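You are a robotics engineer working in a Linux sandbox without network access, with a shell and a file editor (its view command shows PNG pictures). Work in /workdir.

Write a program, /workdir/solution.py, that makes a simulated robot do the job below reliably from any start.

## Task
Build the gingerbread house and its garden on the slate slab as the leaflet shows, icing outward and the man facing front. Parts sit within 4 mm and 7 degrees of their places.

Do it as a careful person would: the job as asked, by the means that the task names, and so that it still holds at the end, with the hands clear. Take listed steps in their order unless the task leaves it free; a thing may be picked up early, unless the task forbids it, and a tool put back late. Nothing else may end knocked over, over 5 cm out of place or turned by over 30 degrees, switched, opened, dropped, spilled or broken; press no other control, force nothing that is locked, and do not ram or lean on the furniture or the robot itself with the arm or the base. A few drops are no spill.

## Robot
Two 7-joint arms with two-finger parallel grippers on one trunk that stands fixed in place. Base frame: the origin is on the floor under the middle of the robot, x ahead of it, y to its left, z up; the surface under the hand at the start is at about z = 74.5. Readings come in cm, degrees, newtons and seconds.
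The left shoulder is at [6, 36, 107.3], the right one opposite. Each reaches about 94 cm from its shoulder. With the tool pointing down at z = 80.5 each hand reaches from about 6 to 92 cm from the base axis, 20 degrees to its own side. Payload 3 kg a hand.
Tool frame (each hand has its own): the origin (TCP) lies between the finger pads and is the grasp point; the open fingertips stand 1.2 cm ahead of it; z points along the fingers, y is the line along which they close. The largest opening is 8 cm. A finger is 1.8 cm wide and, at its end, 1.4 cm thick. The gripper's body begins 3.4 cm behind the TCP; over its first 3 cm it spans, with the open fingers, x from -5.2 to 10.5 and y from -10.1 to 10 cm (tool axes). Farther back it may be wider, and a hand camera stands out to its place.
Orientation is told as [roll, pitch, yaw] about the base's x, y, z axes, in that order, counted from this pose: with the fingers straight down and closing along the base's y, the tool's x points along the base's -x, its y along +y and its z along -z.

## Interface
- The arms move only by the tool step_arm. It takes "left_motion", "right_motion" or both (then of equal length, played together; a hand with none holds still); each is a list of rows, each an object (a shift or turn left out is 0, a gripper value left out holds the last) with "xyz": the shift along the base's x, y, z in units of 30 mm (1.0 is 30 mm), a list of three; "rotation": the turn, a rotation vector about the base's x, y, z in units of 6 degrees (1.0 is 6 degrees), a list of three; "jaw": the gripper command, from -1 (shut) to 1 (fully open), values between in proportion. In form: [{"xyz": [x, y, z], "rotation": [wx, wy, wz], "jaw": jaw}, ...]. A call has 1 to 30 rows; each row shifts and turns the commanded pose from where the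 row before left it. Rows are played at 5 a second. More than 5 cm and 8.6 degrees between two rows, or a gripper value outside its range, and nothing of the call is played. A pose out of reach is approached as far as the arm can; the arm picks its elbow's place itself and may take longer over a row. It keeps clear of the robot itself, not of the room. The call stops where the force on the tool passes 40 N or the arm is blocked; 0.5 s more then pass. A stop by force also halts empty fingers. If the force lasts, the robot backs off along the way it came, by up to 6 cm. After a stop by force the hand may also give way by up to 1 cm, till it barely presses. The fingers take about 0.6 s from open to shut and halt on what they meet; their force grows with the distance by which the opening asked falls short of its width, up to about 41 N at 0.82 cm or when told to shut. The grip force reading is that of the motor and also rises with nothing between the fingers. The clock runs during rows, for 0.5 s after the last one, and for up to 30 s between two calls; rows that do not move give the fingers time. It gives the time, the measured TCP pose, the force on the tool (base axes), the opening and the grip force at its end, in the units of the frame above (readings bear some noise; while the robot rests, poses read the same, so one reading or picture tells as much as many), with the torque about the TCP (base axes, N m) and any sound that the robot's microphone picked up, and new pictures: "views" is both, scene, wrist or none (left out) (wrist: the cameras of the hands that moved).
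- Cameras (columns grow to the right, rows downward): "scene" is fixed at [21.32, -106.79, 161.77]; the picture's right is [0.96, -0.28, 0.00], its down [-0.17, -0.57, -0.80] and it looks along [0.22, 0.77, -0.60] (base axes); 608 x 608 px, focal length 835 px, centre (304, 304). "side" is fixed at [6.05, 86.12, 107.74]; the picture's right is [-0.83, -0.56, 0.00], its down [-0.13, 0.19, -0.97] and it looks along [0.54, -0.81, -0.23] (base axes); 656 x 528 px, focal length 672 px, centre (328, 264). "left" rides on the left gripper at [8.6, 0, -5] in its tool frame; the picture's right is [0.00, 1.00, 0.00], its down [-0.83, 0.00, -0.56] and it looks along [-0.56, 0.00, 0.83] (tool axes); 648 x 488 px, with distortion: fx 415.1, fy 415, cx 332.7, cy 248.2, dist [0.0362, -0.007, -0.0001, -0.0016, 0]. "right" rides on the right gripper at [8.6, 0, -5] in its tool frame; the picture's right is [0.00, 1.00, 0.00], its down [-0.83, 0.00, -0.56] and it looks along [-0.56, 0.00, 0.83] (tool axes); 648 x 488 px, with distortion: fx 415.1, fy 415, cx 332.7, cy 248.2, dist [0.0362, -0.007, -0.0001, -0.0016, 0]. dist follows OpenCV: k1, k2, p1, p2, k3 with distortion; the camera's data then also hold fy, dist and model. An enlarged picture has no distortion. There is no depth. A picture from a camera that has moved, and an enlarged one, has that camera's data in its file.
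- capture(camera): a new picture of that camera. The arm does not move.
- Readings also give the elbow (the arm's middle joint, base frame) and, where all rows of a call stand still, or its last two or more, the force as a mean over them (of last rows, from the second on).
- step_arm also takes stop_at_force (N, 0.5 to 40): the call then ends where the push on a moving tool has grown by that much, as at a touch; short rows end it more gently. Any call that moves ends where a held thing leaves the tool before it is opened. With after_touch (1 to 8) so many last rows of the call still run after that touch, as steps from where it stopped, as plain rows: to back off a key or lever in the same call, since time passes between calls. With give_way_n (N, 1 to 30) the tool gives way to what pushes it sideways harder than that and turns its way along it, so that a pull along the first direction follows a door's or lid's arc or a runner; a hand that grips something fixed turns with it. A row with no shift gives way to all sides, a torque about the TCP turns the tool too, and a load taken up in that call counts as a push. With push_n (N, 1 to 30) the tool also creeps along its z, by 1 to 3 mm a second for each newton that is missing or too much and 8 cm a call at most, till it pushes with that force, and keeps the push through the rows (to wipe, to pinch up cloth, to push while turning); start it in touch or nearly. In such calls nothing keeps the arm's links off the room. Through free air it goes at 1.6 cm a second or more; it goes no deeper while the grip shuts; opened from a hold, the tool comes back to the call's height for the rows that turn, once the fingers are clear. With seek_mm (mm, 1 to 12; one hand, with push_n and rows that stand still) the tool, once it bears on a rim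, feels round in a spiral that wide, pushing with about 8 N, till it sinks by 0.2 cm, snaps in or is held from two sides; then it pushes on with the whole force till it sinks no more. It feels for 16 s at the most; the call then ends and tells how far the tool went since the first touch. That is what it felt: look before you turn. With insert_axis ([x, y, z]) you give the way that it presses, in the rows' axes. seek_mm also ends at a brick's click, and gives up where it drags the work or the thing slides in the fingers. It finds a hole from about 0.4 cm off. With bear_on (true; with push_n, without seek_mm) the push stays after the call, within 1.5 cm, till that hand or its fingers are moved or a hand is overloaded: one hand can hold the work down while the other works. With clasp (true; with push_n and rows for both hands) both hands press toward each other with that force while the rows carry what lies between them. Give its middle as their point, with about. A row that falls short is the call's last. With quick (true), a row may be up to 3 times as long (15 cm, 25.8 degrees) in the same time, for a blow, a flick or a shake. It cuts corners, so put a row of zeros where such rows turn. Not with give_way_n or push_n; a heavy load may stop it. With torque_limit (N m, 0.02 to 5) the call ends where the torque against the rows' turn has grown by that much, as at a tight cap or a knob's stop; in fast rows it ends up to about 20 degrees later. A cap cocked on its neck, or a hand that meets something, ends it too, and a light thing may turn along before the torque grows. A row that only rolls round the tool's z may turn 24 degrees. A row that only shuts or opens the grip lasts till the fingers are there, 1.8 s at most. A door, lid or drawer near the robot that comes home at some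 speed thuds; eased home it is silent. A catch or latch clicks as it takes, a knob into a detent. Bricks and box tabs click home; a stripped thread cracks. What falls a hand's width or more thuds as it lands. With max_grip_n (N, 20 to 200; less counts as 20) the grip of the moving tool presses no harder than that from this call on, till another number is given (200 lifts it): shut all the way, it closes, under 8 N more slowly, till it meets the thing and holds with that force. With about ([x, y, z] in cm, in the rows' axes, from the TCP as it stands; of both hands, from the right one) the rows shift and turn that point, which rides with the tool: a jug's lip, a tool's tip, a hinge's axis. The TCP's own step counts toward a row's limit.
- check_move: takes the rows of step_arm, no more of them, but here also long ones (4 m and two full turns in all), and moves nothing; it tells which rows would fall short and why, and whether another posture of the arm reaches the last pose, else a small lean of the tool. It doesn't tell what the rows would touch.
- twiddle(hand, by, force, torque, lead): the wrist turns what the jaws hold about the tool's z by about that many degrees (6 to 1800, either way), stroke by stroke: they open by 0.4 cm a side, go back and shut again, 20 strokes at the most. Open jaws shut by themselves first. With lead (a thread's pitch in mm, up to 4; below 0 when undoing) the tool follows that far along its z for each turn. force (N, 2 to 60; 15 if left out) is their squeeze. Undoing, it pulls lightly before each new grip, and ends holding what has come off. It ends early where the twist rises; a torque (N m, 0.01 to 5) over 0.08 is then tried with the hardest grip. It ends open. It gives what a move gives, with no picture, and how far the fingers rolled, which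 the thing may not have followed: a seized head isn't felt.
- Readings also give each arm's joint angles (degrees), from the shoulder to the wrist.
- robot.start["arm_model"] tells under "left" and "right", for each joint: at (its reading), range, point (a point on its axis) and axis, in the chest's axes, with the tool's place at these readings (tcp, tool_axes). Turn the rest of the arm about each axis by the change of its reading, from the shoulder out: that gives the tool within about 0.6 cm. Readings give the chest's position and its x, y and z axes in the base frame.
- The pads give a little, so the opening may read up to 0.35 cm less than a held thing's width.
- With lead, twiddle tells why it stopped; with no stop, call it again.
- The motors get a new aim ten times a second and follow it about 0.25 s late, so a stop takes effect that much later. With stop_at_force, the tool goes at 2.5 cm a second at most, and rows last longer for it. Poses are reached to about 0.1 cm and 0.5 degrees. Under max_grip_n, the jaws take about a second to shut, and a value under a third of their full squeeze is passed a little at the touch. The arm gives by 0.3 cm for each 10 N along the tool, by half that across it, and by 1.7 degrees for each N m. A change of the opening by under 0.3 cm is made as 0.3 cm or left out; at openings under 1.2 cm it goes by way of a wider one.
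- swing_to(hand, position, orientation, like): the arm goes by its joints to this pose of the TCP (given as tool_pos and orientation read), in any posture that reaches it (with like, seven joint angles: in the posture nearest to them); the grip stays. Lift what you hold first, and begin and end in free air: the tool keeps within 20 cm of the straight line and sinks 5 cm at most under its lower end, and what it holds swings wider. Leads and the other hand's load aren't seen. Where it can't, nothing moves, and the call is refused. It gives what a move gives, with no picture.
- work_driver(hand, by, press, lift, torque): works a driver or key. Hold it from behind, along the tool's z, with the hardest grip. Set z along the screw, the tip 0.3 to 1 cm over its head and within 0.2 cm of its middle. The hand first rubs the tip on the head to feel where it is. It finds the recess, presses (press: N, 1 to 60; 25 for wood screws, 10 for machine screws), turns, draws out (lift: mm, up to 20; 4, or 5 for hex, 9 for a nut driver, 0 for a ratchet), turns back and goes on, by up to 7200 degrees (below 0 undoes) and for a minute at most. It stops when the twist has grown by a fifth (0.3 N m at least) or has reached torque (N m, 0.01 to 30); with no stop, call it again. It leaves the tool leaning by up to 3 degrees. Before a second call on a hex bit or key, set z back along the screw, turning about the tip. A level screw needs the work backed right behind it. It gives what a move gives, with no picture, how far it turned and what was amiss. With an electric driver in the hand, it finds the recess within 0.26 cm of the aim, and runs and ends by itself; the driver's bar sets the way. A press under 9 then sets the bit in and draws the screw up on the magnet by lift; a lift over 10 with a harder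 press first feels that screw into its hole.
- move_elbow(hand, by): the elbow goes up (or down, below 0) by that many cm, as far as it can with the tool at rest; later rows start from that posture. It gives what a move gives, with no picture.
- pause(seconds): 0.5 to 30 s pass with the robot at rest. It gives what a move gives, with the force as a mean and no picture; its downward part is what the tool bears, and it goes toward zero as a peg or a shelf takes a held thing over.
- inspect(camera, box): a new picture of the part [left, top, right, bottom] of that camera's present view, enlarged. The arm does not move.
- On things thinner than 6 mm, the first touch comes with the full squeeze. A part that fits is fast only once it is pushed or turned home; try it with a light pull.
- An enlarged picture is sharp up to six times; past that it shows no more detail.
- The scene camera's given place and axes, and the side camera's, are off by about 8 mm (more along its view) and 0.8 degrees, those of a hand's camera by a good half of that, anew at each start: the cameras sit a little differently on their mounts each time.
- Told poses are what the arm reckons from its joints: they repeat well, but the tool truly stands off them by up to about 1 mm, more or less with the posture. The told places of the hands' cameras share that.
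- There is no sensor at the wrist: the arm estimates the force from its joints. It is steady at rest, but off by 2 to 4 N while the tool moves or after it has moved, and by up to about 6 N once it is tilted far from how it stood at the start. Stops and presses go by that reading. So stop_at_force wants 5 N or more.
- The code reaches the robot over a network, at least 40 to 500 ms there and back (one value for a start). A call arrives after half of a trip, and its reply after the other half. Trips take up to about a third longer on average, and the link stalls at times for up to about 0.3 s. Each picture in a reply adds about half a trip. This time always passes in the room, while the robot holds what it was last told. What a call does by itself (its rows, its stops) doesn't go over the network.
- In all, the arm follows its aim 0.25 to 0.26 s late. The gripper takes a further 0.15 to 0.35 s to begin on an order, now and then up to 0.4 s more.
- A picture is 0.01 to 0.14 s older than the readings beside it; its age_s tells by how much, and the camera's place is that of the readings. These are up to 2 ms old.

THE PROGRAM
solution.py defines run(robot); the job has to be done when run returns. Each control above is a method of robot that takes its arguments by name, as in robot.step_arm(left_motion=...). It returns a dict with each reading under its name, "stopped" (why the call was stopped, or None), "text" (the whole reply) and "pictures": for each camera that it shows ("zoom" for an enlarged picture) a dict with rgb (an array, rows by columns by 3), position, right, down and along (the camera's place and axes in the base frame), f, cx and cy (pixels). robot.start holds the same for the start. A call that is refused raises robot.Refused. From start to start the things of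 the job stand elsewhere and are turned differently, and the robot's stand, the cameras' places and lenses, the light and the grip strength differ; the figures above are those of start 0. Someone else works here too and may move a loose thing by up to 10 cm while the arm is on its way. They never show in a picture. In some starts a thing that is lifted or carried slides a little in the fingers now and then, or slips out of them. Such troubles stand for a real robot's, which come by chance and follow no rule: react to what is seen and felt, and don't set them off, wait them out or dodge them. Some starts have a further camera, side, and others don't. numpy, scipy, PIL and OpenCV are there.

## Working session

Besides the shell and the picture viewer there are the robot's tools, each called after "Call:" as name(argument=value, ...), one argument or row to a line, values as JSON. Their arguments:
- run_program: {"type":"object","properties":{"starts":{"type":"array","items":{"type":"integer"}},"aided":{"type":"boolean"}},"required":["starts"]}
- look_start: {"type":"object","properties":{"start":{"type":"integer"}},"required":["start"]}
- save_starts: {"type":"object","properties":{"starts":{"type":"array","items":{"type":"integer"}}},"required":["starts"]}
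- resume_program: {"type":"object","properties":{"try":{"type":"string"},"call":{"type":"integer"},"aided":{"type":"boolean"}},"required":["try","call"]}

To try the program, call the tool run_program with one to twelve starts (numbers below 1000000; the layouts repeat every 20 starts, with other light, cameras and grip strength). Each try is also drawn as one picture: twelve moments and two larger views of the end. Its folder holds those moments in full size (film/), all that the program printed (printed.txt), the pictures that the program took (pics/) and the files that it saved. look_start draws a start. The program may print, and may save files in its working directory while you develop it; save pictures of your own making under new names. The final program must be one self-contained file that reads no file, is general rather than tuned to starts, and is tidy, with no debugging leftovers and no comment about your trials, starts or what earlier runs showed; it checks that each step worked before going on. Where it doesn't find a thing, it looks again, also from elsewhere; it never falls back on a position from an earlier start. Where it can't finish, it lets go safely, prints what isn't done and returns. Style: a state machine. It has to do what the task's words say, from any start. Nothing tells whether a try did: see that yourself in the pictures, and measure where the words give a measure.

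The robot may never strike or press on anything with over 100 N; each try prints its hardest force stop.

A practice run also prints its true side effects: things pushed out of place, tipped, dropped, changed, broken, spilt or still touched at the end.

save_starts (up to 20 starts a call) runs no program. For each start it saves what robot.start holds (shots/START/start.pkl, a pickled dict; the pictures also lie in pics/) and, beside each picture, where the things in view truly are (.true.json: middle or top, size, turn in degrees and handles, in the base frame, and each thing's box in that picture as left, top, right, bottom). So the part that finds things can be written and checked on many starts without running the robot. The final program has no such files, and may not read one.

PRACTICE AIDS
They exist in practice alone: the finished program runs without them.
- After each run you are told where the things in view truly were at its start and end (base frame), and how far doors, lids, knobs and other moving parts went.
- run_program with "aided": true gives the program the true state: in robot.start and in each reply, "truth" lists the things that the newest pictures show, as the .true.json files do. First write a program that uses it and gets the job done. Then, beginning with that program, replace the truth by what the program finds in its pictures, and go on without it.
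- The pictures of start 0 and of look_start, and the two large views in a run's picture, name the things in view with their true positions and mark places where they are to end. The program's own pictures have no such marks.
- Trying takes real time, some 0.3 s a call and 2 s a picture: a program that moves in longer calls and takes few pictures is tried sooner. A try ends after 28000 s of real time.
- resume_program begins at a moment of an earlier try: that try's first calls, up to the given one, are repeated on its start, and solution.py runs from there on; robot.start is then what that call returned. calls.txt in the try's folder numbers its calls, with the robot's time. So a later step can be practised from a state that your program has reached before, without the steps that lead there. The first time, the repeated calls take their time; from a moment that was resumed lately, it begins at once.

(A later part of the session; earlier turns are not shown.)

```bash
cd /workdir && cat src/a_geometry.py src/b_shapes.py src/c_arm.py
```

```text
"""Builds the gingerbread house and its garden on the slate slab.

Lengths are in cm and angles in degrees. Poses are 4 x 4 matrices.
"""
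from collections import Counter, defaultdict
from contextlib import suppress
from dataclasses import dataclass, replace
from functools import cached_property, lru_cache
from itertools import islice, product

import cv2
import numpy as np
from scipy.optimize import least_squares
from scipy.spatial.transform import Rotation


# ---------------------------------------------------------------- geometry

UP = np.array([0.0, 0.0, 1.0])


def shift(x=0.0, y=0.0, z=0.0):
    pose = np.eye(4)
    pose[:3, 3] = x, y, z
    return pose


def turn(axes, degrees):
    pose = np.eye(4)
    pose[:3, :3] = Rotation.from_euler(axes, degrees, degrees=True).as_matrix()
    return pose


def frame(x, y, z, origin=(0, 0, 0)):
    """The pose with these axes, made exactly orthonormal."""
    pose = shift(*origin)
    pose[:3, :3] = Rotation.from_matrix(np.array([x, y, z], float).T).as_matrix()
    return pose


def twist(vector):
    """The pose for a shift and a rotation vector."""
    pose = shift(*vector[:3])
    pose[:3, :3] = cv2.Rodrigues(np.radians(np.array(vector[3:], float)))[0]
    return pose


def untwist(pose):
    return np.r_[pose[:3, 3], Rotation.from_matrix(pose[:3, :3]).as_rotvec(degrees=True)]


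def inverse(pose):
    result = np.eye(4)
    result[:3, :3] = pose[:3, :3].T
    result[:3, 3] = -pose[:3, :3].T @ pose[:3, 3]
    return result


def apply(pose, points):
    return np.asarray(points, float) @ pose[:3, :3].T + pose[:3, 3]


def unit(vectors):
    vectors = np.asarray(vectors, float)
    return vectors / np.maximum(np.linalg.norm(vectors, axis=-1, keepdims=True), 1e-9)


def moved(pose, step):
    """The pose shifted along the base's axes."""
    return shift(*step) @ pose


def difference(start, end):
    """Shift and rotation vector from one pose to another, in the base's axes."""
    rotation = Rotation.from_matrix(end[:3, :3] @ start[:3, :3].T)
    return np.r_[end[:3, 3] - start[:3, 3], rotation.as_rotvec(degrees=True)]


def advanced(pose, step):
    """The pose after a shift and a turn about its own origin, in the base's axes."""
    result = twist(np.r_[0, 0, 0, step[3:]]) @ pose
    result[:3, 3] = pose[:3, 3] + step[:3]
    return result


def gap(a, b):
    """Distance and angle between two poses."""
    step = difference(a, b)
    return np.linalg.norm(step[:3]), np.linalg.norm(step[3:])


def heading(vector):
    return np.degrees(np.arctan2(vector[1], vector[0]))


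def wrapped(degrees):
    return (degrees + 180.0) % 360.0 - 180.0


def few(items, count):
    return items[np.random.default_rng(0).permutation(len(items))[:count]]


def arc(x, y, radius, first=0.0, last=360.0, count=16):
    angles = np.radians(np.linspace(first, last, count, endpoint=last - first < 360))
    return [(x + radius * np.cos(a), y + radius * np.sin(a)) for a in angles]


def mirrored(half):
    """A whole outline from its right half, which runs from the bottom to the top."""
    return list(half) + [(-x, y) for x, y in reversed(half) if abs(x) > 1e-6]


def rectangle(x0, x1, y0, y1):
    return [(x0, y0), (x1, y0), (x1, y1), (x0, y1)]


def spaced(a, b, step):
    """Points spread evenly between two others, without the ends."""
    count = max(1, round(np.linalg.norm(np.subtract(b, a)) / step))
    return np.add(a, np.outer((np.arange(count) + 0.5) / count, np.subtract(b, a)))


def outline_distance(outline, points):
    """Signed distance from a polygon, negative inside."""
    side = np.roll(outline, -1, axis=0) - outline
    offset = points[:, None, :] - outline
    along = np.clip((offset * side).sum(2) / (side * side).sum(1), 0, 1)
    distance = np.linalg.norm(offset - along[..., None] * side, axis=2).min(1)
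    straddles = (offset[..., 1] >= 0) != (offset[..., 1] >= side[:, 1])
    to_left = (side[:, 0] * offset[..., 1] > side[:, 1] * offset[..., 0]) == (side[:, 1] > 0)
    return np.where((straddles & to_left).sum(1) % 2, -distance, distance)


class Prism:
    """An outline in the xy plane of a pose, drawn out along its z from low to high."""

    def __init__(self, outline, low, high, pose=np.eye(4), colour=None):
        outline = np.array(outline, float)
        clockwise = cv2.contourArea(outline.astype(np.float32), oriented=True) < 0
        self.outline = outline[::-1] if clockwise else outline
        self.low, self.high, self.pose, self.colour = low, high, pose, colour
        self.box = np.array([[*outline.min(0), low], [*outline.max(0), high]])
        self.to_own = inverse(pose)
        self.corners = apply(pose, [(x, y, z) for z in (low, high) for x, y in self.outline])

    def own_distance(self, points):
        across = outline_distance(self.outline, points[:, :2])
        along = np.maximum(self.low - points[:, 2], points[:, 2] - self.high)
        outside = np.hypot(np.maximum(across, 0), np.maximum(along, 0))
        return outside + np.minimum(np.maximum(across, along), 0)

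    def distance(self, points, reach=3.0):
        """Signed distances of the points; exact up to the reach."""
        points = apply(self.to_own, points)
        distance = np.maximum(self.box[0] - points, points - self.box[1]).max(1)
        near = distance < reach
        distance[near] = self.own_distance(points[near])
        return distance

    def hides(self, points, eye, margin=0.0):
        """Which of the points cannot be seen from the eye for this prism."""
        points = apply(self.to_own, points)
        ray = apply(self.to_own, eye) - points
        ray[np.abs(ray) < 1e-9] = 1e-9
        a, b = (self.box[0] - margin - points) / ray, (self.box[1] + margin - points) / ray
        enter = np.maximum(np.minimum(a, b).max(1), 0)
        leave = np.minimum(np.maximum(a, b).min(1), 1)
        hidden = enter < leave
        if hidden.any():
            steps = np.linspace(enter[hidden], leave[hidden], 14)[1:-1, :, None]
            samples = (points[hidden] + steps * ray[hidden]).reshape(-1, 3)
            hidden[hidden] = (self.own_distance(samples).reshape(12, -1) < margin).any(0)
        return hidden

    def edges(self, step):
        """Points on the edges, with the edge's direction and the normals of its two faces."""
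        found = []
        corners = np.c_[self.outline, np.zeros(len(self.outline))]
        ways = unit(np.roll(corners, -1, axis=0) - corners)
        normals = np.cross(ways, UP)
        for i, corner in enumerate(corners):
            for height, face in ((self.low, -UP), (self.high, UP)):
                for point in spaced(corner, corners[(i + 1) % len(corners)], step):
                    found.append((point + height * UP, ways[i], normals[i], face))
            for point in spaced(corner + self.low * UP, corner + self.high * UP, step / 2):
                found.append((point, UP, normals[i], normals[i - 1]))
        found = np.array(found) @ self.pose[:3, :3].T
        found[:, 0] += self.pose[:3, 3]
        return found

    def faces(self, step):
        """Points on the faces, with their normals."""
        found = []
        grid = np.stack(np.meshgrid(*[spaced([a], [b], step)[:, 0] for a, b in self.box.T[:2]]), -1)
        grid = grid.reshape(-1, 2)
        for point in grid[outline_distance(self.outline, grid) < -0.1]:
            found += [((*point, self.low), -UP), ((*point, self.high), UP)]
        for a, b in zip(self.outline, np.roll(self.outline, -1, axis=0)):
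            normal = np.cross(unit([*(b - a), 0]), UP)
            for height in spaced([self.low], [self.high], step)[:, 0]:
                found += [((*point, height), normal) for point in spaced(a, b, step)]
        found = np.array(found) @ self.pose[:3, :3].T
        found[:, 0] += self.pose[:3, 3]
        return found


def room(solids, poses, points, reach):
    """The least distance, up to the reach, between the points and the solids at a pose or at each of several."""
    corners = np.concatenate([solid.corners for solid in solids])
    local = (points - poses[..., None, :3, 3]) @ poses[..., :3, :3]
    near = ((local > corners.min(0) - reach) & (local < corners.max(0) + reach)).all(-1)
    distances = np.full(near.shape, float(reach))
    distances[near] = np.min([solid.distance(local[near], reach) for solid in solids], axis=0)
    return distances.min(-1, initial=reach)


def lowest(solids, pose):
    return min(apply(pose, solid.corners)[:, 2].min() for solid in solids)


# ---------------------------------------------------------------- the kit

TABLE_HEIGHT = 74.5
THICKNESS = 0.7
SLAB_THICKNESS = 1.4
BOARD_THICKNESS = 0.8
CLIP_HEIGHT = 0.8
PITCH = 40.0
FACING = turn("x", 90)
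FRONT = shift(y=-THICKNESS / 2) @ FACING
BACK = turn("z", 180) @ FRONT
PALE = ("white", "yellow")


@dataclass
class Mark:
    """A decoration on a face: its edges and points that have its colour."""
    colour: str
    edges: np.ndarray
    spots: np.ndarray
    radius: float


def mark(colour, face, rim, outward, spots, radius, height):
    def lifted(points, z=height):
        return apply(face, np.c_[points, np.full(len(points), z)])

    normal = face[:3, 2]
    outward = np.c_[outward, np.zeros(len(outward))] @ face[:3, :3].T
    edges = [(p, np.cross(normal, o), normal, o) for p, o in zip(lifted(rim), outward)]
    spots = [(p, normal) for p in lifted(spots, max(height, 0.08))]
    return Mark(colour, np.array(edges), np.array(spots), radius)


def dot(colour, face, x, y, radius, height=0.04):
    outward = np.array(arc(0, 0, 1, 10, 370, int(6 + 14 * radius)))
    spots = arc(x, y, radius * 0.55, 45, 405, 4) if radius > 0.7 else [(x, y)]
    return mark(colour, face, (x, y) + radius * outward, outward, spots, radius, height)


def piping(face, line, width=0.17):
    """A line of white icing."""
    line = np.array(line, float)
    pieces = [(p, unit(b - a)) for a, b in zip(line, line[1:]) for p in spaced(a, b, 0.6)]
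    middle, way = np.array(pieces).transpose(1, 0, 2)
    outward = np.r_[way, -way] @ np.array([[0, 1], [-1, 0]])
    rim = np.r_[middle, middle] + outward * width / 2
    return mark("white", face, rim, outward, middle, width / 2, 0.05)


def zigzag(face, half_length, y, swing, period):
    count = round(4 * half_length / period) + 1
    xs = np.linspace(-half_length, half_length, count)
    return piping(face, [(x, y + swing * (-1) ** i) for i, x in enumerate(xs)])


def window(x, z):
    return [dot("yellow", FRONT, x, z, 1.0), piping(FRONT, arc(x, z, 1.09, 0, 359.9, 15))]


class Shape:
    """Solids and marks of one kind of thing, sampled for fitting and for clearance checks."""

    def __init__(self, solids, marks=(), step=0.35):
        self.solids, self.colour = solids, solids[0].colour
        pieces = [(s.edges(step), s.colour, np.inf) for s in solids] + [(m.edges, m.colour, m.radius) for m in marks]
        self.edges = np.concatenate([edges for edges, _, _ in pieces])
        self.girth = np.concatenate([[radius] * len(edges) for edges, _, radius in pieces])
        self.brighter = np.concatenate([[colour in PALE] * len(edges) for edges, colour, _ in pieces])
        self.painted = np.isfinite(self.girth)
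        faces = [s.faces(1.7 * step) for s in solids]
        self.skin = np.concatenate([self.edges[~self.painted, 0]] + [f[:, 0] for f in faces])
        self.box = np.array([self.skin.min(0), self.skin.max(0)])
        self.middle = self.box.mean(0)
        self.radius = np.linalg.norm(self.box[1] - self.middle)
        point, _, a, b = solids[0].edges(1.2).transpose(1, 0, 2)
        halo = point + 0.9 * unit(a + b)
        self.halo = halo[self.distance(halo) > 0.55]

        self.spots = {}
        for solid, spots in zip(solids, faces):
            for decoration in marks:
                distances = np.linalg.norm(spots[:, None, 0] - decoration.spots[:, 0], axis=2)
                spots = spots[distances.min(1) > min(decoration.radius, 0.4) + 0.2]
            self.add_spots(solid.colour, spots)
        for decoration in marks:
            self.add_spots(decoration.colour, decoration.spots)

    def add_spots(self, colour, spots):
        self.spots[colour] = np.concatenate([self.spots.get(colour, spots[:0]), spots])

    def with_bare_back(self):
        """Notes that the face behind the icing has none."""
        iced = np.concatenate([spots for colour, spots in self.spots.items() if colour in PALE])
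        self.add_spots("bare", np.stack([iced[:, 0] - (THICKNESS + 0.08) * iced[:, 1], -iced[:, 1]], 1))
        return self

    def distance(self, points):
        return np.min([solid.distance(points) for solid in self.solids], axis=0)


def biscuit(half, colour, marks):
    """A flat part: x runs along it, z up from its foot, and its front faces -y."""
    return Shape([Prism(mirrored(half), -THICKNESS / 2, THICKNESS / 2, FACING, colour)], marks)


def slot(x, mouth, end):
    """The outline of a slot with a chamfered mouth, from its left lip to its right lip."""
    throat = mouth + 0.35 * np.sign(end - mouth)
    return [(x - 0.62, mouth), (x - 0.42, throat), (x - 0.42, end),
            (x + 0.42, end), (x + 0.42, throat), (x + 0.62, mouth)]


def wall():
    half = [(6.2, 0), (6.2, 6)] + slot(4.5, 6, 2.95)[::-1]
    marks = window(-1.9, 3.1) + window(1.9, 3.1) + [zigzag(FRONT, 3.6, 5.3, 0.2, 1.2)]
    return biscuit(half, "brown", marks).with_bare_back()


def gable(with_door):
    door = [(0.7, 4.4), (1.4, 3.4), (1.4, 0)] if with_door else []
    ear = [(6.2, 6), (6.65, 6.536), (6.037, 7.05), (5.587, 6.514)]
    marks = window(0, 7.4)
    for x in (-2.8, 2.8):
        marks += [dot(colour, FRONT, x, z, 0.35) for colour, z in (("red", 2), ("green", 3.5), ("red", 5))]
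    if with_door:
        marks.append(piping(FRONT, mirrored([(1.7, 0.15), (1.7, 3.5), (0.92, 4.68)])))
    return biscuit(door + slot(4.5, 0, 3.05) + [(6.2, 0)] + ear + [(0, 11.2)], "brown", marks).with_bare_back()


def tree(tall):
    tiers = [(2.8, 0), (2.8, 0.9), (1.7, 2.7), (2.3, 2.7), (1.3, 4.6), (1.8, 4.6)]
    if tall:
        half = slot(0, 0, 3.25)[3:] + tiers + [(0.15, 8)]
    else:
        half = tiers + [(1.12, 6)] + slot(0, 6, 3.15)[:2:-1]
    marks = [dot("red" if tall else "white", face, side * x, z, 0.22)
             for face in (FRONT, BACK) for side in (-1, 1) for x, z in ((1.8, 1.37), (1.3, 3.28), (1.0, 4.98))]
    return biscuit(half, "green", marks)


def man():
    half = [(0, 1.2), (0.6, 0), (1.9, 0), (1.9, 0.5), (1.0, 2.3), (1.0, 3.3)]
    half += arc(1.79, 3.95, 0.65, -90, 90, 7) + arc(0, 5.5, 1.1, -55, 90, 9)
    marks = [dot("red", FRONT, 0, z, 0.24) for z in (2.33, 3.13, 3.93)]
    for side in (-1, 1):
        marks += [dot("white", FRONT, side * 0.4, 5.85, 0.16), piping(FRONT, [(side * 1.8, 3.4), (side * 1.8, 4.45)])]
    return biscuit(half, "brown", marks).with_bare_back()


def fence():
    half = [(3.2, 0), (3.2, 2.6), (2.4, 3.4), (1.6, 2.6), (0.8, 3.4), (0, 2.6)]
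    marks = [piping(face, [(x, 1.0), (x, 2.78)], 0.19) for face in (FRONT, BACK) for x in (-2.4, -0.8, 0.8, 2.4)]
    return biscuit(half, "brown", marks)


def roof():
    """x runs down the slope, y along the ridge and z out from the underside."""
    top = shift(z=THICKNESS)
    marks = [dot("green", top, 0, y, 0.5) for y in (-5, -2.7, 2.7, 5)]
    marks += [zigzag(top @ turn("z", 90), 6, y, 0.3 * np.sign(y), 1.5) for y in (-2.8, -1.5, 1.5, 2.8)]
    return Shape([Prism(rectangle(-3.6, 3.6, -6.5, 6.5), 0, THICKNESS, colour="brown"),
                  Prism(arc(0, 0, 0.88), THICKNESS, THICKNESS + 1.35, colour="red")], marks).with_bare_back()


def stick():
    """y runs along the stick's axis."""
    return Shape([Prism(arc(0, 0, 0.5, count=20), -6.5, 6.5, FACING, "white")], step=0.5)


def clips(place, start, end):
    """The pair of U-shaped clips that holds a part's foot."""
    def profile(inner):
        return [(inner, 0), (inner + 0.5, 0), (inner + 0.5, 0.71), (inner + 0.42, CLIP_HEIGHT),
                (inner + 0.22, CLIP_HEIGHT), (inner, 0.5)]

    bars = []
    for flip in (0, 180):
        half = place @ turn("z", flip)
        bars.append(Prism(profile(end + 0.08), -0.4, 0.4, half @ FACING, "white"))
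        for low, high in ((start + 0.03, end + 0.48), (-end - 0.48, -start - 0.03)):
            bars.append(Prism(profile(0.4), low, high, half @ turn("z", 90) @ FACING, "white"))
    return bars


# Places in the slab's frame: x to the right, y to the back, z up from its top.
SIDES = {"left": -1, "right": 1}
WALL_PLACES = {name: shift(4.5 * side, 2.5) @ turn("z", 90 * side) for name, side in SIDES.items()}
TREE_PLACES = {name: shift(11.3 * side, 4) for name, side in SIDES.items()}
ROOF_PLACES = {name: shift(y=2.5) @ turn("z", 90 - 90 * side) @ shift(2.829, 0, 8.828) @ turn("y", PITCH)
               for name, side in SIDES.items()}
MAN_PLACE, FENCE_PLACE, STICK_PLACE = shift(-8.5, -7), shift(8.5, -7), shift(0, 2.5, 11.84)


def slab():
    solids = [Prism(rectangle(-15.5, 15.5, -10.5, 10.5), -SLAB_THICKNESS, 0, colour="grey")]
    for side in SIDES:
        solids += clips(WALL_PLACES[side], 5.2, 6.2) + clips(TREE_PLACES[side], 1.2, 2.8)
    solids += clips(MAN_PLACE, 0.6, 1.9) + clips(FENCE_PLACE, 1.6, 3.2)
    return Shape(solids, [dot("yellow", np.eye(4), 0, y, 0.79, 0.03) for y in (-4.5, -6.6, -8.7)], step=0.4)


def leaflet_zone():
    """The room beyond the slab in which the leaflet leans back on its stand, from the slab's middle."""
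    side_view = [(22, -SLAB_THICKNESS), (55, -SLAB_THICKNESS), (50, 26), (35, 26)]
    return Shape([Prism(side_view, -24, 30, FACING)], step=1.2)


def rails(plate):
    """The two bars between which a flat part stands on its board."""
    half = min(plate.box[1, 0], 6.2)
    return Shape([Prism(rectangle(-half, half, y, y + 0.4), 0, 0.8) for y in (-0.8, 0.4)], step=0.5)


PLATES = {"wall": wall(), "door gable": gable(True), "plain gable": gable(False), "short tree": tree(False),
          "tall tree": tree(True), "man": man(), "fence": fence()}
SHAPES = {"slab": slab(), "leaflet": leaflet_zone(), "roof": roof(), "stick": stick(), **PLATES,
          **{f"{kind} rails": rails(plate) for kind, plate in PLATES.items()}}


@lru_cache(maxsize=None)
def finger_solids(opening):
    """The two fingers in the tool's frame: first their ends, then their shanks."""
    y = opening / 2
    end = mirrored([(0.89, -0.65), (0.89, 0.9), (0.5, 1.2)])
    shank = [(y + 1.5, -0.6), (y + 2.65, -2.5), (y + 2.65, -3.5), (y + 1.2, -3.5), (y + 1.2, -2.3), (y + 0.6, -0.6)]
    return ([Prism(end, y, y + 1.45, turn("z", side) @ FACING) for side in (0, 180)]
            + [Prism(shank, -0.95, 0.95, turn("z", side) @ FACING) for side in (90, -90)])


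HAND_BODY = [Prism(mirrored([(3.2, -12), (2.5, -6), (1.9, -3.4)]), -10.3, 10.3, FACING),
             Prism(rectangle(-5.3, -2.5, -8.4, -4.3), -1.8, 1.8, FACING),
             Prism([(7.4, -6.2), (9.6, -4.6), (11.3, -7.1), (9.2, -8.6), (2.8, -10.1), (2.8, -8.8)],
                   -1.5, 1.5, FACING),
             Prism(arc(0, 0, 5.5, count=12), -30, -11)]


@lru_cache(maxsize=None)
def hand_skin(opening):
    return np.r_[Shape(HAND_BODY, step=0.8).skin, Shape(finger_solids(opening)).skin]


# ---------------------------------------------------------------- the arms

FINGERS_DOWN = turn("y", 180)
FULL_OPENING = 8.0
EMPTY = 0.4
GRIP_FORCE = 20.0
MAX_ROWS = 30
APPROACH = 4.5
GRASP_PLAY = 1.6
RELEASE_PLAY = 1.0
JOINT_MARGIN, AT_EASE = 6.0, 18.0
CAMERA_PLACE = frame((0, 1, 0), (-0.827, 0, -0.562), (-0.562, 0, 0.827), (8.6, 0, -5))


class Trouble(Exception):
    """A step did not work."""


class Slipped(Trouble):
    """The held part has left the fingers."""

    def __init__(self, part):
        super().__init__(f"the {part.kind} slipped out of the fingers")
        self.part = part


class Chain:
    """The kinematics of one arm."""

    def __init__(self, model, chest):
        self.rest, self.limits = np.array(model["at"]), np.array(model["range"])
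        self.points = apply(chest, model["point"])
        self.axes = np.array(model["axis"]) @ chest[:3, :3].T
        self.tool = chest @ frame(*model["tool_axes"], model["tcp"])
        self.shoulder = self.points[0]
        self.outward = np.sign(self.shoulder[1])

    def forward(self, joints):
        """The tool's pose, and a point on and the direction of each joint's axis."""
        pose, points, axes = np.eye(4), np.empty((7, 3)), np.empty((7, 3))
        for i, angle in enumerate(np.radians(joints - self.rest)):
            points[i], axes[i] = pose[:3, :3] @ self.points[i] + pose[:3, 3], pose[:3, :3] @ self.axes[i]
            step = np.eye(4)
            step[:3, :3] = cv2.Rodrigues(self.axes[i] * angle)[0]
            step[:3, 3] = self.points[i] - step[:3, :3] @ self.points[i]
            pose = pose @ step
        return pose @ self.tool, points, axes

    def ease(self, joints):
        """How many degrees the joints are from their limits, from a stretched elbow and from a straight wrist."""
        if joints is None:
            return -np.inf
        return min(*(joints - self.limits[:, 0]), *(self.limits[:, 1] - joints), joints[3] - 29, abs(joints[5]) + 3)

    def follow(self, goal, seed):
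        """Joint angles near the seed that reach the pose without a roll of the upper arm, or None."""
        joints, free = np.array(seed, float), [0, 1, 3, 4, 5, 6]
        for _ in range(20):
            tool, points, axes = self.forward(joints)
            error = difference(tool, goal)
            if np.abs(error).max() < 0.03:
                return joints
            jacobian = np.c_[np.radians(np.cross(axes, tool[:3, 3] - points)), axes][free]
            step = np.linalg.solve(jacobian @ jacobian.T + 1e-4 * np.eye(6), jacobian @ error)
            joints[free] += step * min(1, 25 / np.abs(step).max())
        return None

    def posture(self, goal, roll):
        """Joint angles that reach the pose with the upper arm rolled so far and the elbow high, or None."""
        toward = heading(goal[:3, 3] - self.shoulder) * self.axes[0, 2]
        seed = np.array([toward - 0.8 * roll, 15, roll, 110, 0, 60, 0])
        left = self.forward(seed)[0][:3, :3].T @ goal[:3, :3]
        seed[6] = heading((left[0, 0] + left[1, 1], left[1, 0] - left[0, 1])) * np.sign(self.axes[6] @ self.tool[:3, 2])
        joints = self.follow(goal, seed)
        if joints is None or roll and abs(joints[1]) > 50:
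            return None
        joints[6] = wrapped(joints[6] - self.limits[6].mean()) + self.limits[6].mean()
        return joints

    def solve(self, goal):
        """Joint angles that reach the pose at ease, with the elbow as upright as that allows; or None."""
        stretch, postures = np.linalg.norm(apply(goal, (0, 0, -21)) - self.shoulder), [None]
        for roll in [] if stretch > 82 else [0] if stretch > 62 else [0, 30, -30, 55, -55, 75, -75]:
            postures.append(self.posture(goal, roll * self.outward))
            if self.ease(postures[-1]) > AT_EASE:
                break
        best = max(postures, key=self.ease)
        return best if self.ease(best) > JOINT_MARGIN else None

    def spheres(self, joints):
        """Centres and radii of spheres that cover the arm and its hand."""
        tool, points, _ = self.forward(joints)
        line = [points[0], points[3], points[4], apply(tool, (0, 0, -21)), apply(tool, (0, 0, -10))]
        links = np.concatenate([np.linspace(a, b, count)
                                for a, b, count in zip(line, line[1:], (5, 7, 2, 3))])
        hand = apply(tool, [(0, -7, -7), (0, 7, -7), (8.5, 0, -7), (0, 0, -2)])
        return np.r_[links, hand], np.r_[np.full(len(links), 7.0), np.full(len(hand), 4.5)]


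class Arm:
    """One arm with its gripper and its camera."""

    def __init__(self, robot, side):
        self.robot, self.side = robot, side
        chest = frame(*robot.start["chest axes"], robot.start["chest position"])
        self.chain = Chain(robot.start["arm_model"][side], chest)
        self.mount = np.eye(4)
        self.cast = np.array([0.08, 0.07])
        self.held = None
        self.in_hand = None
        self.retreat = None
        self.read(robot.start)
        self.aim = self.pose

    def read(self, reply):
        self.pose = (shift(*reply[f"{self.side}_tool_pos"])
                     @ turn("xyz", reply[f"{self.side}_orientation"]) @ FINGERS_DOWN)
        self.joints = np.array(reply[f"{self.side}_joint angles"])
        self.opening = reply[f"{self.side}_grip_width"]
        if self.held:
            self.held.pose = self.pose @ self.in_hand
            if self.opening < EMPTY:
                part, self.held = self.held, None
                self.aim = self.pose
                raise Slipped(part)

    def finish(self, reply, aim):
        """Takes in the reply to a motion, and tells whether it ran to its end."""
        self.read(reply)
        arrived = not reply["stopped"] and gap(self.pose, aim)[0] < 0.6
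        self.aim = aim if arrived else self.pose
        return arrived

    def move(self, goal, pace=3.0, **options):
        """Goes in a straight line, by so many cm a row. False where it was stopped."""
        step = difference(self.aim, goal)
        if np.abs(step).max() < 0.01:
            return True
        count = int(max(np.linalg.norm(step[:3]) / pace, np.linalg.norm(step[3:]) / min(8, 6 * pace))) + 1
        step = step / count
        row = {"xyz": list(step[:3] / 3), "rotation": list(step[3:] / 6)}
        for done in range(0, count, MAX_ROWS):
            rows = [row] * min(MAX_ROWS, count - done)
            reply = self.robot.step_arm(**{f"{self.side}_motion": rows}, **options)
            if not self.finish(reply, advanced(self.aim, step * len(rows))):
                return False
        return True

    def swing(self, goal, joints, splits=3):
        """Goes by the joints, in shorter legs where the robot refuses a long one. False where it finds no way."""
        orientation = Rotation.from_matrix((goal @ FINGERS_DOWN)[:3, :3]).as_euler("xyz", degrees=True)
        try:
            reply = self.robot.swing_to(hand=self.side, position=list(goal[:3, 3]),
                                        orientation=list(orientation), like=list(joints))
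        except self.robot.Refused:
            halfway = (self.joints + joints) / 2
            return splits > 0 and (self.swing(self.chain.forward(halfway)[0], halfway, splits - 1)
                                   and self.swing(goal, joints, splits - 1))
        if not self.finish(reply, goal):
            raise Trouble(f"the {self.side} arm was stopped on its way")
        return True

    def set_jaws(self, opening):
        row = {"jaw": 2 * min(opening / FULL_OPENING, 1) - 1}
        self.read(self.robot.step_arm(**{f"{self.side}_motion": [row]}, max_grip_n=GRIP_FORCE))

    def hold(self, part, pose):
        if not self.held:
            self.retreat = None
        self.held, self.in_hand, part.pose = part, inverse(self.pose) @ pose, pose

    def let_go(self, way_back):
        self.held, self.retreat = None, self.aim @ shift(z=-way_back)
        self.set_jaws(self.opening + RELEASE_PLAY + 0.1)

    def withdraw(self):
        """Takes the hand back out from among the things, if it is there."""
        retreat, self.retreat = self.retreat, None
        return retreat is None or self.move(retreat, 0.5, stop_at_force=15)

    def set_down(self):
        """Lowers the held part till it touches something, and lets go of it."""
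        height = lowest(self.held.shape.solids, self.held.pose) - TABLE_HEIGHT
        self.move(moved(self.aim, -(height + 1) * UP), 0.3, stop_at_force=6)
        self.let_go(APPROACH)
        self.withdraw()

    def solids(self):
        """The hand's solids, each with the pose that it is given in."""
        return [(solid, self.pose) for solid in HAND_BODY + finger_solids(round(self.opening, 2))]

    def camera_pose(self, picture):
        """Where the camera is, by the picture's told axes and the calibrated mount."""
        told = frame(picture["right"], picture["down"], picture["along"])
        told[:3, 3] = self.pose[:3, 3] + (told @ inverse(CAMERA_PLACE))[:3, :3] @ CAMERA_PLACE[:3, 3]
        return told @ self.mount


def looking(target, distance, azimuth, elevation, roll=0.0):
    """The tool's pose whose camera looks at the target, along that heading and so far down."""
    camera = turn("z", azimuth) @ turn("y", elevation) @ frame((0, 1, 0), (0, 0, 1), (1, 0, 0)) @ turn("z", roll)
    return shift(*target) @ camera @ shift(z=-distance) @ inverse(CAMERA_PLACE)
```

```bash
cd /workdir && cat src/d_fit.py src/e_find.py
```

```text
# ---------------------------------------------------------------- fitting shapes to pictures

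@dataclass(eq=False)
class Thing:
    kind: str
    pose: np.ndarray

    @property
    def shape(self):
        return SHAPES[self.kind]

    @property
    def middle(self):
        return apply(self.pose, self.shape.middle)

    def solids(self):
        return [(solid, self.pose) for solid in self.shape.solids]

    def at(self, pose):
        return Thing(self.kind, pose)


class View:
    """A picture, the camera's pose (x right, y down, z ahead) and the hands that may hide things."""

    def __init__(self, picture, pose, hands, cast):
        self.rgb = picture["rgb"].astype(np.float32)
        self.pose, self.hands, self.cast = pose, hands, cast
        self.focal = np.array([picture["f"], picture.get("fy", picture["f"])])
        self.centre = np.array([picture["cx"], picture["cy"]]) - 0.5
        self.distortion = picture.get("dist", np.zeros(5))
        self.size = np.array(self.rgb.shape[1::-1])
        self.blurs = {}

    @property
    def eye(self):
        return self.pose[:3, 3]

    def project(self, points):
        local = (points - self.eye) @ self.pose[:3, :3]
        x, y = np.moveaxis(local[..., :2] / np.maximum(local[..., 2:], 1e-3), -1, 0)
        k1, k2, p1, p2, _ = self.distortion
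        r2 = np.minimum(x * x + y * y, 2.0)
        radial = 1 + k1 * r2 + k2 * r2 * r2
        x, y = (x * radial + 2 * p1 * x * y + p2 * (r2 + 2 * x * x),
                y * radial + 2 * p2 * x * y + p1 * (r2 + 2 * y * y))
        return np.stack([x, y], -1) * self.focal + self.centre

    def contains(self, pixels, border=3):
        return ((pixels > border) & (pixels < self.size - 1 - border)).all(-1)

    def shows(self, points, blockers, margin=0.15):
        """Which points are in the picture and not behind a hand or one of the blockers."""
        shown = self.contains(self.project(points))
        for solid, pose in self.hands + blockers:
            if shown.any():
                to_own = inverse(pose)
                shown[shown] = ~solid.hides(apply(to_own, points[shown]), apply(to_own, self.eye), margin)
        return shown

    def sample(self, pixels, blur):
        if blur not in self.blurs:
            self.blurs[blur] = cv2.GaussianBlur(self.rgb, (0, 0), blur)
        return cv2.remap(self.blurs[blur], pixels.astype(np.float32), None, cv2.INTER_LINEAR,
                         borderMode=cv2.BORDER_REPLICATE)

    def lookup(self, image, points):
        pixels = np.clip(self.project(points) + 0.5, 0, self.size - 1).astype(int)
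        return image[pixels[..., 1], pixels[..., 0]]

    def cover(self, solids):
        """A mask of the picture where these solids are."""
        mask = np.zeros(self.size[::-1], np.uint8)
        for solid, pose in solids:
            corners = apply(pose, solid.corners)
            if ((corners - self.eye) @ self.pose[:3, 2]).min() > 1:
                low, high = np.split(self.project(corners).round().astype(np.int32), 2)
                sides = np.stack([low, high, np.roll(high, 1, 0), np.roll(low, 1, 0)], 1)
                for polygon in [low, high, *sides]:
                    cv2.fillPoly(mask, [polygon], 1)
        return cv2.dilate(mask, None) > 0

    @cached_property
    def tint(self):
        """For each pixel, the logarithms of red over green and of green over blue."""
        return -np.diff(np.log(cv2.GaussianBlur(self.rgb, (0, 0), 0.6) + 6), axis=2)

    @cached_property
    def scale(self):
        """Pixels for each cm at the table."""
        return self.focal[0] * max(-self.pose[2, 2], 0.5) / (self.eye[2] - TABLE_HEIGHT)

    @cached_property
    def colours(self):
        """How much each pixel looks like each of the kit's colours, from 0 to 1."""
        def ramp(values, none, full):
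            return np.clip((values - none) / (full - none), 0, 1).astype(np.float32)

        red, yellow = np.moveaxis(self.tint - self.cast, 2, 0)
        blue = cv2.GaussianBlur(self.rgb[..., 2], (0, 0), 0.6) + 10
        around = cv2.morphologyEx(blue, cv2.MORPH_OPEN, disc(0.9 * self.scale))
        speck = cv2.morphologyEx(red.astype(np.float32), cv2.MORPH_TOPHAT, disc(0.45 * self.scale))
        maps = {"brown": ramp(red - yellow / 2, 0.12, 0.18) * ramp(red, 0.26, 0.36),
                "green": ramp(red, 0.05, -0.12) * ramp(yellow, 0.15, 0.3),
                "red": np.maximum(ramp(red - yellow / 2, 0.38, 0.55), ramp(speck, 0.25, 0.45)),
                "yellow": ramp(yellow - red, 0.22, 0.38) * ramp(red, -0.05, 0.05),
                "grey": ramp(np.hypot(red, yellow), 0.17, 0.1) * ramp(blue, 40, 60),
                "white": ramp(blue / around, 1.15, 1.45) * ramp(yellow, 0.5, 0.3)}
        maps["bare"] = 1 - cv2.dilate(np.maximum(maps["white"], maps["yellow"]), disc(0.1 * self.scale))
        return maps


def disc(radius):
    return cv2.getStructuringElement(cv2.MORPH_ELLIPSE, (2 * round(radius) + 1,) * 2)


def visible_edges(shape, pose, view, blockers):
    """Indices of the shape's edge points that the view shows, with a weight and a side for each."""
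    eye = apply(inverse(pose), view.eye)
    point, way, a, b = shape.edges.transpose(1, 0, 2)
    sight = unit(eye - point)
    facing_a, facing_b = (sight * a).sum(1), (sight * b).sum(1)
    outline = np.where(shape.painted, facing_a > 0.3, facing_a * facing_b < 0)
    crease = ~shape.painted & (np.minimum(facing_a, facing_b) > 0.15) & ((a * b).sum(1) < 0.6)
    chosen = np.flatnonzero((outline | crease) & (np.abs((sight * way).sum(1)) < 0.93))
    outward = np.where(shape.painted[:, None], b, unit(a + b))
    lifted = point + 0.04 * np.where(shape.painted[:, None], a, outward)
    chosen = chosen[view.contains(view.project(apply(pose, point[chosen])))]
    for solid in shape.solids:
        chosen = chosen[~solid.hides(lifted[chosen], eye, 0.01)]
    chosen = chosen[view.shows(apply(pose, (lifted + 0.3 * sight)[chosen]), blockers)]
    return chosen, outline[chosen], outward[chosen]


@dataclass
class Matches:
    """For each edge point of a shape, the strongest edges of a picture near it."""
    slopes: np.ndarray
    offsets: np.ndarray
    strengths: np.ndarray
    weights: np.ndarray
    noise: np.ndarray


def match_edges(shape, pose, view, blockers, pivot, spread, slack):
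    """Searches across each visible edge, as far as the spread of the pose may have moved it."""
    chosen, outline, outward = visible_edges(shape, pose, view, blockers)
    if len(chosen) < 4:
        return None
    points = apply(pose, shape.edges[chosen, 0])
    ways, outward = shape.edges[chosen, 1] @ pose[:3, :3].T, outward @ pose[:3, :3].T
    across = unit(np.cross(ways, points - view.eye))
    across *= np.sign((across * outward).sum(1) + 1e-9)[:, None]
    pixels = view.project(points)
    along = unit(view.project(points + 0.01 * ways) - pixels)
    normal = along @ np.array([[0, 1], [-1, 0]])
    scale = ((view.project(points + 0.01 * across) - pixels) * normal).sum(1) * 100
    normal, scale = normal * np.sign(scale)[:, None], np.abs(scale)

    own = across @ pivot[:3, :3]
    slopes = np.c_[own, np.radians(np.cross(apply(inverse(pivot), points), own))]
    reach = np.median(scale * (2.5 * np.linalg.norm(slopes * spread, axis=1) + slack)) + 3
    step = 0.7 * 2 ** int(np.clip(np.log2(max(reach / 28, np.median(scale) / 60, 1)) + 0.5, 0, 3))
    ticks = step * np.arange(-int(reach / step) - 2, int(reach / step) + 3)
    lines = pixels[:, None] + ticks[:, None] * normal[:, None]
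    profile = np.mean([view.sample(lines + k * step * along[:, None], step) for k in (-1.7, 0, 1.7)], axis=0)
    change = profile[:, 2:] - profile[:, :-2]
    steepness = np.linalg.norm(change, axis=2)
    before, peak, after = steepness[:, :-2], steepness[:, 1:-1], steepness[:, 2:]
    offsets = ticks[2:-2] + step * (before - after) / np.minimum(2 * (before - 2 * peak + after), -1e-9)
    contrast = peak / (profile[:, 2:-2].mean(2) + 40)
    strengths = ((peak >= before) & (peak > after)) * contrast ** 2 / (contrast ** 2 + 0.07 ** 2)
    unexpected = (change[:, 1:-1].sum(2) > 0) == shape.brighter[chosen, None]
    strengths *= np.where(unexpected & outline[:, None], 0.45, 1.0)
    best = np.argsort(-strengths, axis=1)[:, :2 + int(min(len(ticks) / 10, 5))]
    breadth = shape.girth[chosen] * scale * (np.abs((across * outward).sum(1)) + 0.01)
    return Matches(slopes, np.take_along_axis(offsets, best, 1) / scale[:, None],
                   np.take_along_axis(strengths, best, 1),
                   np.where(outline, 1.0, 0.3) * np.minimum(breadth / 2.5, 1), np.hypot(0.025, 0.8 / scale))


@dataclass
class Fit:
    change: np.ndarray
    support: float = 0.0
    seen: float = 0.0


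def settle(matches, steps, so_far, spread, widths):
    """Draws each of the trial steps to the nearest strong edges; gives the best and its support."""
    for width in widths:
        width = np.hypot(width, matches.noise)
        misses = matches.offsets - (steps @ matches.slopes.T)[..., None]
        likeness = matches.strengths * np.exp(-0.5 * (misses / width[:, None]) ** 2)
        nearest = likeness.argmax(2)[..., None]
        likeness, misses = (np.take_along_axis(a, nearest, 2)[..., 0] for a in (likeness, misses))
        weights = matches.weights * likeness / (likeness + 0.15) / width ** 2 / 3
        normal = np.einsum("mn,ni,nj->mij", weights, matches.slopes, matches.slopes, optimize=True)
        pull = (weights * misses) @ matches.slopes - (steps + so_far) / spread ** 2
        steps = steps + np.linalg.solve(normal + np.diag(spread ** -2.0), pull[..., None])[..., 0]
    score = np.log(likeness + 0.15) @ matches.weights / 3 - 0.5 * (((steps + so_far) / spread) ** 2).sum(1)
    best = score.argmax()
    return steps[best], np.average(likeness[best], weights=matches.weights)


def fit(shape, pose, views, spread, blockers, pivot):
    """The small change of the pose after which the shape's edges agree best with the pictures.

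    The spread tells how far off the pose may be, along and about the axes of the pivot.
    """
    spread = np.array(spread, float)
    trials = np.random.default_rng(0).normal(size=(100, 6)) * spread
    rounds = [(1.0, 0.1, trials, [0.2, 0.2, 0.14, 0.1, 0.07, 0.05, 0.05]),
              (0.2, 0.15, trials[:12] * 0.2, [0.1, 0.07, 0.05, 0.03, 0.02]),
              (0.0, 0.1, trials[:1] * 0, [0.04, 0.02, 0.01, 0, 0, 0.03])]
    so_far, result = np.zeros(6), Fit(np.eye(4))
    for share, slack, steps, widths in rounds:
        found = [match_edges(shape, result.change @ pose, view, blockers, pivot, share * spread, slack)
                 for view in views]
        found = [m for m in found if m]
        if not found:
            return Fit(np.eye(4))
        count = min(m.offsets.shape[1] for m in found)
        thinning = 1 + sum(len(m.noise) for m in found) * len(steps) // 30000
        matches = Matches(*(np.concatenate(parts)[::thinning] for parts in zip(
            *[(m.slopes, m.offsets[:, :count], m.strengths[:, :count], m.weights, m.noise) for m in found])))
        step, support = settle(matches, np.r_[[np.zeros(6)], steps[1:]], so_far, spread, widths)
        so_far = so_far + step
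        result = Fit(pivot @ twist(so_far) @ inverse(pivot), support, matches.weights.sum())
    return result


# ---------------------------------------------------------------- finding things

DOUBTFUL, CONVINCING, CLEAR = 0.25, 0.37, 0.53
STICK_REST_HEIGHT = 1.3


@dataclass
class Sighting:
    """A thing as fitted to pictures: how well they agree, from 0 to 1, and how much of it they show."""
    thing: Thing
    agreement: float
    seen: float

    @property
    def merit(self):
        return self.agreement * min(1.0, self.seen / 25)

    @property
    def confirmed(self):
        return self.merit > CONVINCING

    @property
    def refuted(self):
        return self.seen > 15 and self.agreement < DOUBTFUL


def blockers_for(thing, others):
    """The solids of the other things that are near enough to hide the thing."""
    return [solid for other in others if other is not thing
            and np.linalg.norm(other.middle - thing.middle) < 22 + other.shape.radius for solid in other.solids()]


def colour_agreement(thing, views, blockers):
    """How well the pictures have the thing's colours where it would show them and not around it."""
    shape, hits = thing.shape, defaultdict(list)
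    for view in views:
        hidden = view.cover(view.hands + [(solid, pose) for solid, pose in blockers if solid.colour == shape.colour]
                            + thing.solids())
        halo = apply(thing.pose, shape.halo)
        halo = halo[view.contains(view.project(halo)) & ~view.lookup(hidden, halo)]
        hits["halo"] += list(1 - view.lookup(view.colours[shape.colour], halo))
        for colour, spots in shape.spots.items():
            points, normals = apply(thing.pose, spots[:, 0]), spots[:, 1] @ thing.pose[:3, :3].T
            sight = unit(view.eye - points)
            chosen = few(np.flatnonzero((sight * normals).sum(1) > 0.2), 80)
            chosen = chosen[view.shows((points + 0.25 * sight)[chosen], blockers + thing.solids(), 0.0)]
            image = view.colours[colour]
            image = image if colour == "bare" else cv2.dilate(image, disc(0.1 * view.scale))
            hits[colour] += list(view.lookup(image, points[chosen]))
    weights = [min(len(found), 16) * (0.3 if colour == "red" else 1) for colour, found in hits.items()]
    rates = [np.log(0.15 + 0.85 * np.mean(found)) if found else 0 for found in hits.values()]
    return np.exp(np.average(rates, weights=weights)) if hits[shape.colour] else 0.0


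def refine(thing, views, things, spread):
    """Fits a thing to the pictures. The spread tells how far off it may be, along and about the base's axes."""
    blockers = blockers_for(thing, things)
    result = fit(thing.shape, thing.pose, views, spread, blockers, shift(*thing.middle))
    return sighting_of(thing.at(result.change @ thing.pose), result, views, blockers)


def sighting_of(thing, result, views, blockers):
    return Sighting(thing, result.support * colour_agreement(thing, views, blockers), result.seen)


def squeeze(kind):
    """A held biscuit is a little narrower along the line of the grip."""
    return np.diag([1, {"stick": 1.0, "roof": 0.97}.get(kind, 0.95), 1, 1])


def refine_held(part, views, things, hand):
    """Fits a part that may have slid or turned in the fingers, trying the smaller slides first."""
    blockers, sightings = blockers_for(part, things), []
    wide = (0.9, 0.2, 0.9, 4, 10, 4)
    starts = [(0, 0, (0.4, 0.12, 0.4, 1, 4, 1)), (0, 0, wide)]
    starts += [(slide, angle, wide) for slide in (0.3, 1.5) for angle in (0, 20, -20, 40, -40, 65, -65)]
    for slide, angle, spread in starts:
        in_hand = shift(z=slide) @ turn("y", angle) @ inverse(hand) @ part.pose
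        result = fit(part.shape, hand @ squeeze(part.kind) @ in_hand, views, spread, blockers, hand)
        sightings.append(sighting_of(part.at(result.change @ hand @ in_hand), result, views, blockers))
        best = max(sightings, key=lambda sighting: sighting.merit * (1.1 if sighting is sightings[0] else 1))
        if best.merit > (CLEAR if len(sightings) < 2 else CONVINCING):
            break
    return best


def level_slab(pose):
    """The slab's pose as it lies on the table."""
    return shift(*pose[:2, 3], TABLE_HEIGHT + SLAB_THICKNESS) @ turn("z", heading(pose[:3, 0]))


def calibrate_cameras(arms, slab, views):
    """Finds the slab's exact place, and each camera's mount and colour cast, from (arm, view) pairs of the slab."""
    top = slab.shape.spots["grey"]
    top = apply(slab.pose, top[top[:, 1, 2] > 0.9, 0])
    for arm in arms:
        tints = [view.lookup(view.tint, top[view.shows(top, [])]) for owner, view in views if owner is arm]
        if len(tints) < 3:
            raise Trouble(f"the {arm.side} camera has too few views of the slab")
        arm.cast = np.median(np.concatenate(tints), axis=0)
    records = [(arms.index(arm), view, view.pose @ inverse(arm.mount)) for arm, view in views]
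    for arm, view in views:
        view.cast = arm.cast

    def misses(values, seen):
        pose, mounts = shift(*values[:2], slab.pose[2, 3]) @ turn("z", values[2]), values[3:].reshape(2, 6)
        return np.concatenate([mounts.ravel() / 0.6] + [
            difference(pose, told @ twist(mounts[index]) @ relative) / (0.06, 0.06, 0.06, 0.25, 0.25, 0.1)
            for index, told, relative in seen])

    values = np.r_[slab.pose[:2, 3], heading(slab.pose[:3, 0]), np.zeros(12)]
    for spread in ((0.7, 0.7, 0.6, 0.8, 0.8, 1.2), (0.4, 0.4, 0.4, 0.8, 0.8, 0.8)):
        sightings = [refine(slab, [view], [], spread) for _, view, _ in records]
        seen = [(index, told, inverse(view.pose) @ sighting.thing.pose)
                for (index, view, told), sighting in zip(records, sightings) if sighting.confirmed]
        solution = least_squares(misses, values, args=(seen,), loss="soft_l1")
        values = solution.x
        slab.pose = shift(*values[:2], slab.pose[2, 3]) @ turn("z", values[2])
        for index, view, told in records:
            arms[index].mount = twist(values[3:].reshape(2, 6)[index])
            view.pose = told @ arms[index].mount
    if len(seen) < len(records) - 2 or np.abs(solution.fun).max() > 10:
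        raise Trouble("the pictures of the slab don't agree")


class Evidence:
    """What the colours of some pictures say for or against a kind of thing, where no known thing is."""

    def __init__(self, kind, views, known):
        self.kind, self.shape, self.views, self.maps = kind, SHAPES[kind], views, []
        main = self.shape.colour
        for view in views:
            covered = view.cover([s for t in known if t.kind != "slab" for s in t.solids()])
            blind = view.cover(view.hands + [s for t in known if t.shape.colour == main or t.kind == "leaflet"
                                             for s in t.solids()])
            blind[[0, -1]] = blind[:, [0, -1]] = True
            if main == "white":
                blind |= covered
            maps = {}
            for colour in self.shape.spots:
                image = cv2.dilate(view.colours[colour], disc(view.scale * (0.1 if colour in (main, "bare") else 0.3)))
                image = image - (0.9 if colour == "bare" else 0.4)
                maps[colour] = np.where(blind | (covered & (image < 0)), 0, image)
            self.maps.append(maps)

    def admits(self, points, slack):
        """Which of the points may lie on the thing."""
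        votes = np.array([view.lookup(cv2.dilate(maps[self.shape.colour], disc(slack * view.scale)), points)
                          for view, maps in zip(self.views, self.maps)])
        return (votes.max(0) > 0.3) & (votes.min(0) > -0.1)

    def scores(self, turns, middles):
        """How well the thing fits with these rotation matrices and places of its middle."""
        shape, total = self.shape, np.zeros(len(middles))
        turns = np.broadcast_to(turns, (len(middles), 3, 3)).transpose(0, 2, 1).astype(np.float32)
        for view, maps in zip(self.views, self.maps):
            inside = view.contains(view.project(middles), -40)
            own, places = turns[inside], middles[inside, None]
            sight = own @ unit(view.eye - middles[inside])[..., None]
            total[inside] -= 1.5 * view.lookup(maps[shape.colour], (few(shape.halo, 24) - shape.middle) @ own + places).mean(1)
            for colour, spots in shape.spots.items():
                weight, spots = (3.0, few(spots, 50)) if colour == shape.colour else (2.5 / len(maps), few(spots, 16))
                facing = (spots[:, 1] @ sight)[..., 0] > 0.15
                hits = view.lookup(maps[colour], (spots[:, 0] - shape.middle) @ own + places)
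                total[inside] += weight * (hits * facing).sum(1) / (facing.sum(1) + 1)
        return total

    def best(self, turns, middles, scores, count):
        """The best poses that differ from each other."""
        poses = []
        while len(poses) < count and len(scores) and scores.max() > 0.8:
            i = scores.argmax()
            poses.append(frame(*turns[i].T, middles[i]) @ shift(*-self.shape.middle))
            alike = (turns * turns[i]).sum((1, 2)) > 1 + 2 * np.cos(np.radians(25))
            scores = np.where(alike & (np.linalg.norm(middles - middles[i], axis=1) < 1.5), 0, scores)
        return poses


def laid_out(evidence):
    """Likely poses of a thing that stands or lies as it was laid out, each with its spread."""
    kind, shape = evidence.kind, evidence.shape
    foot = SLAB_THICKNESS if kind == "slab" else BOARD_THICKNESS + STICK_REST_HEIGHT * (kind == "stick")
    pitch, step = (1.0, 6) if kind == "slab" else (0.6, 9)
    cells = np.mgrid[15:90:pitch, -75:75:pitch, 0:1].reshape(3, -1).T + (TABLE_HEIGHT + foot) * UP
    cells = cells[evidence.admits(cells + np.median(shape.spots[shape.colour][:, 0, 2]) * UP, 0.6)]
    middles = few(cells, 2500) + shape.middle[2] * UP
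    turns = np.array([turn("z", angle)[:3, :3] for angle in range(0, 360, step)])
    scores = np.concatenate([evidence.scores(rotation, middles) for rotation in turns])
    poses = evidence.best(np.repeat(turns, len(middles), 0), np.tile(middles, (len(turns), 1)), scores, 8)
    lean = {"roof": 4.0, "slab": 1.0}.get(kind, 0.5)
    return [(pose, (0.5, 0.5, 0.3, lean, lean, 4)) for pose in poses]


def tumbled(evidence):
    """Likely poses of a part that may lie in any way, found by trying many and improving the best."""
    shape, random = evidence.shape, np.random.default_rng(0)
    cells = np.mgrid[15:90:0.8, -75:75:0.8, TABLE_HEIGHT + 0.5:TABLE_HEIGHT + 15:0.8].reshape(3, -1).T
    cells = cells[evidence.admits(cells, 0.2)]
    if not len(cells):
        return []

    def rated(turns, middles):
        matrices = turns.as_matrix()
        lowest = (matrices[:, 2] @ (shape.solids[0].corners - shape.middle).T).min(1) + middles[:, 2]
        return evidence.scores(matrices, middles) - 2 * np.maximum(TABLE_HEIGHT - lowest, 0)

    count, climbers, trials = 12000, 150, 8
    half_turns = Rotation.from_rotvec(np.r_[180 * np.eye(3), np.zeros((15, 3))], degrees=True)
    flat = (Rotation.from_rotvec(random.uniform(0, 360, (count // 2, 1)) * UP, degrees=True)
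            * Rotation.from_rotvec(random.choice([0, 90, 180, 270], (count // 2, 1)) * (1, 0, 0), degrees=True))
    turns = Rotation.concatenate([flat, Rotation.from_quat(random.normal(size=(count // 2, 4)))])
    middles = random.choice(cells, count) - turns.apply(0.7 * (random.choice(shape.skin, count) - shape.middle))
    scores = rated(turns, middles)
    chosen = np.argsort(-scores)[:climbers]
    for size in np.geomspace(1.0, 0.15, 20):
        parents = np.repeat(chosen, trials)
        steps = size * random.normal(size=(len(parents), 6)) * (random.random((len(parents), 6)) < 0.6)
        flips = random.integers(len(half_turns), size=len(parents))
        steps[::trials], flips[::trials] = 0, len(half_turns) - 1
        turns = turns[parents] * Rotation.from_rotvec(20 * steps[:, 3:], degrees=True) * half_turns[flips]
        middles = middles[parents] + steps[:, :3]
        scores = rated(turns, middles)
        chosen = scores.reshape(-1, trials).argmax(1) + np.arange(0, len(scores), trials)
    poses = evidence.best(turns[chosen].as_matrix(), middles[chosen], scores[chosen], 10)
    return [(pose, (0.4, 0.4, 0.4, 5, 5, 5)) for pose in poses]


def depths(thing, other):
    """How far points of the thing's skin lie inside the other thing."""
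    return -other.shape.distance(apply(inverse(other.pose) @ thing.pose, thing.shape.skin))


def identify(kinds, guesses, views, known):
    """Those of the wanted things that the pictures show, apart from the known ones; the clearest first."""
    found, kinds = [], list(kinds)
    while kinds and views:
        others, count = known + found, len(found)
        sightings = [refine(Thing(kind, pose), views, others, spread)
                     for kind in sorted(set(kinds)) for pose, spread in guesses(Evidence(kind, views, others))]
        for sighting in sorted(sightings, key=lambda sighting: -sighting.merit):
            thing = sighting.thing
            if (sighting.confirmed and thing.kind in kinds
                    and all((depths(thing, other) > 0).mean() < 0.15 for other in known + found)):
                found.append(thing)
                kinds.remove(thing.kind)
        if len(found) == count:
            break
    return found
```

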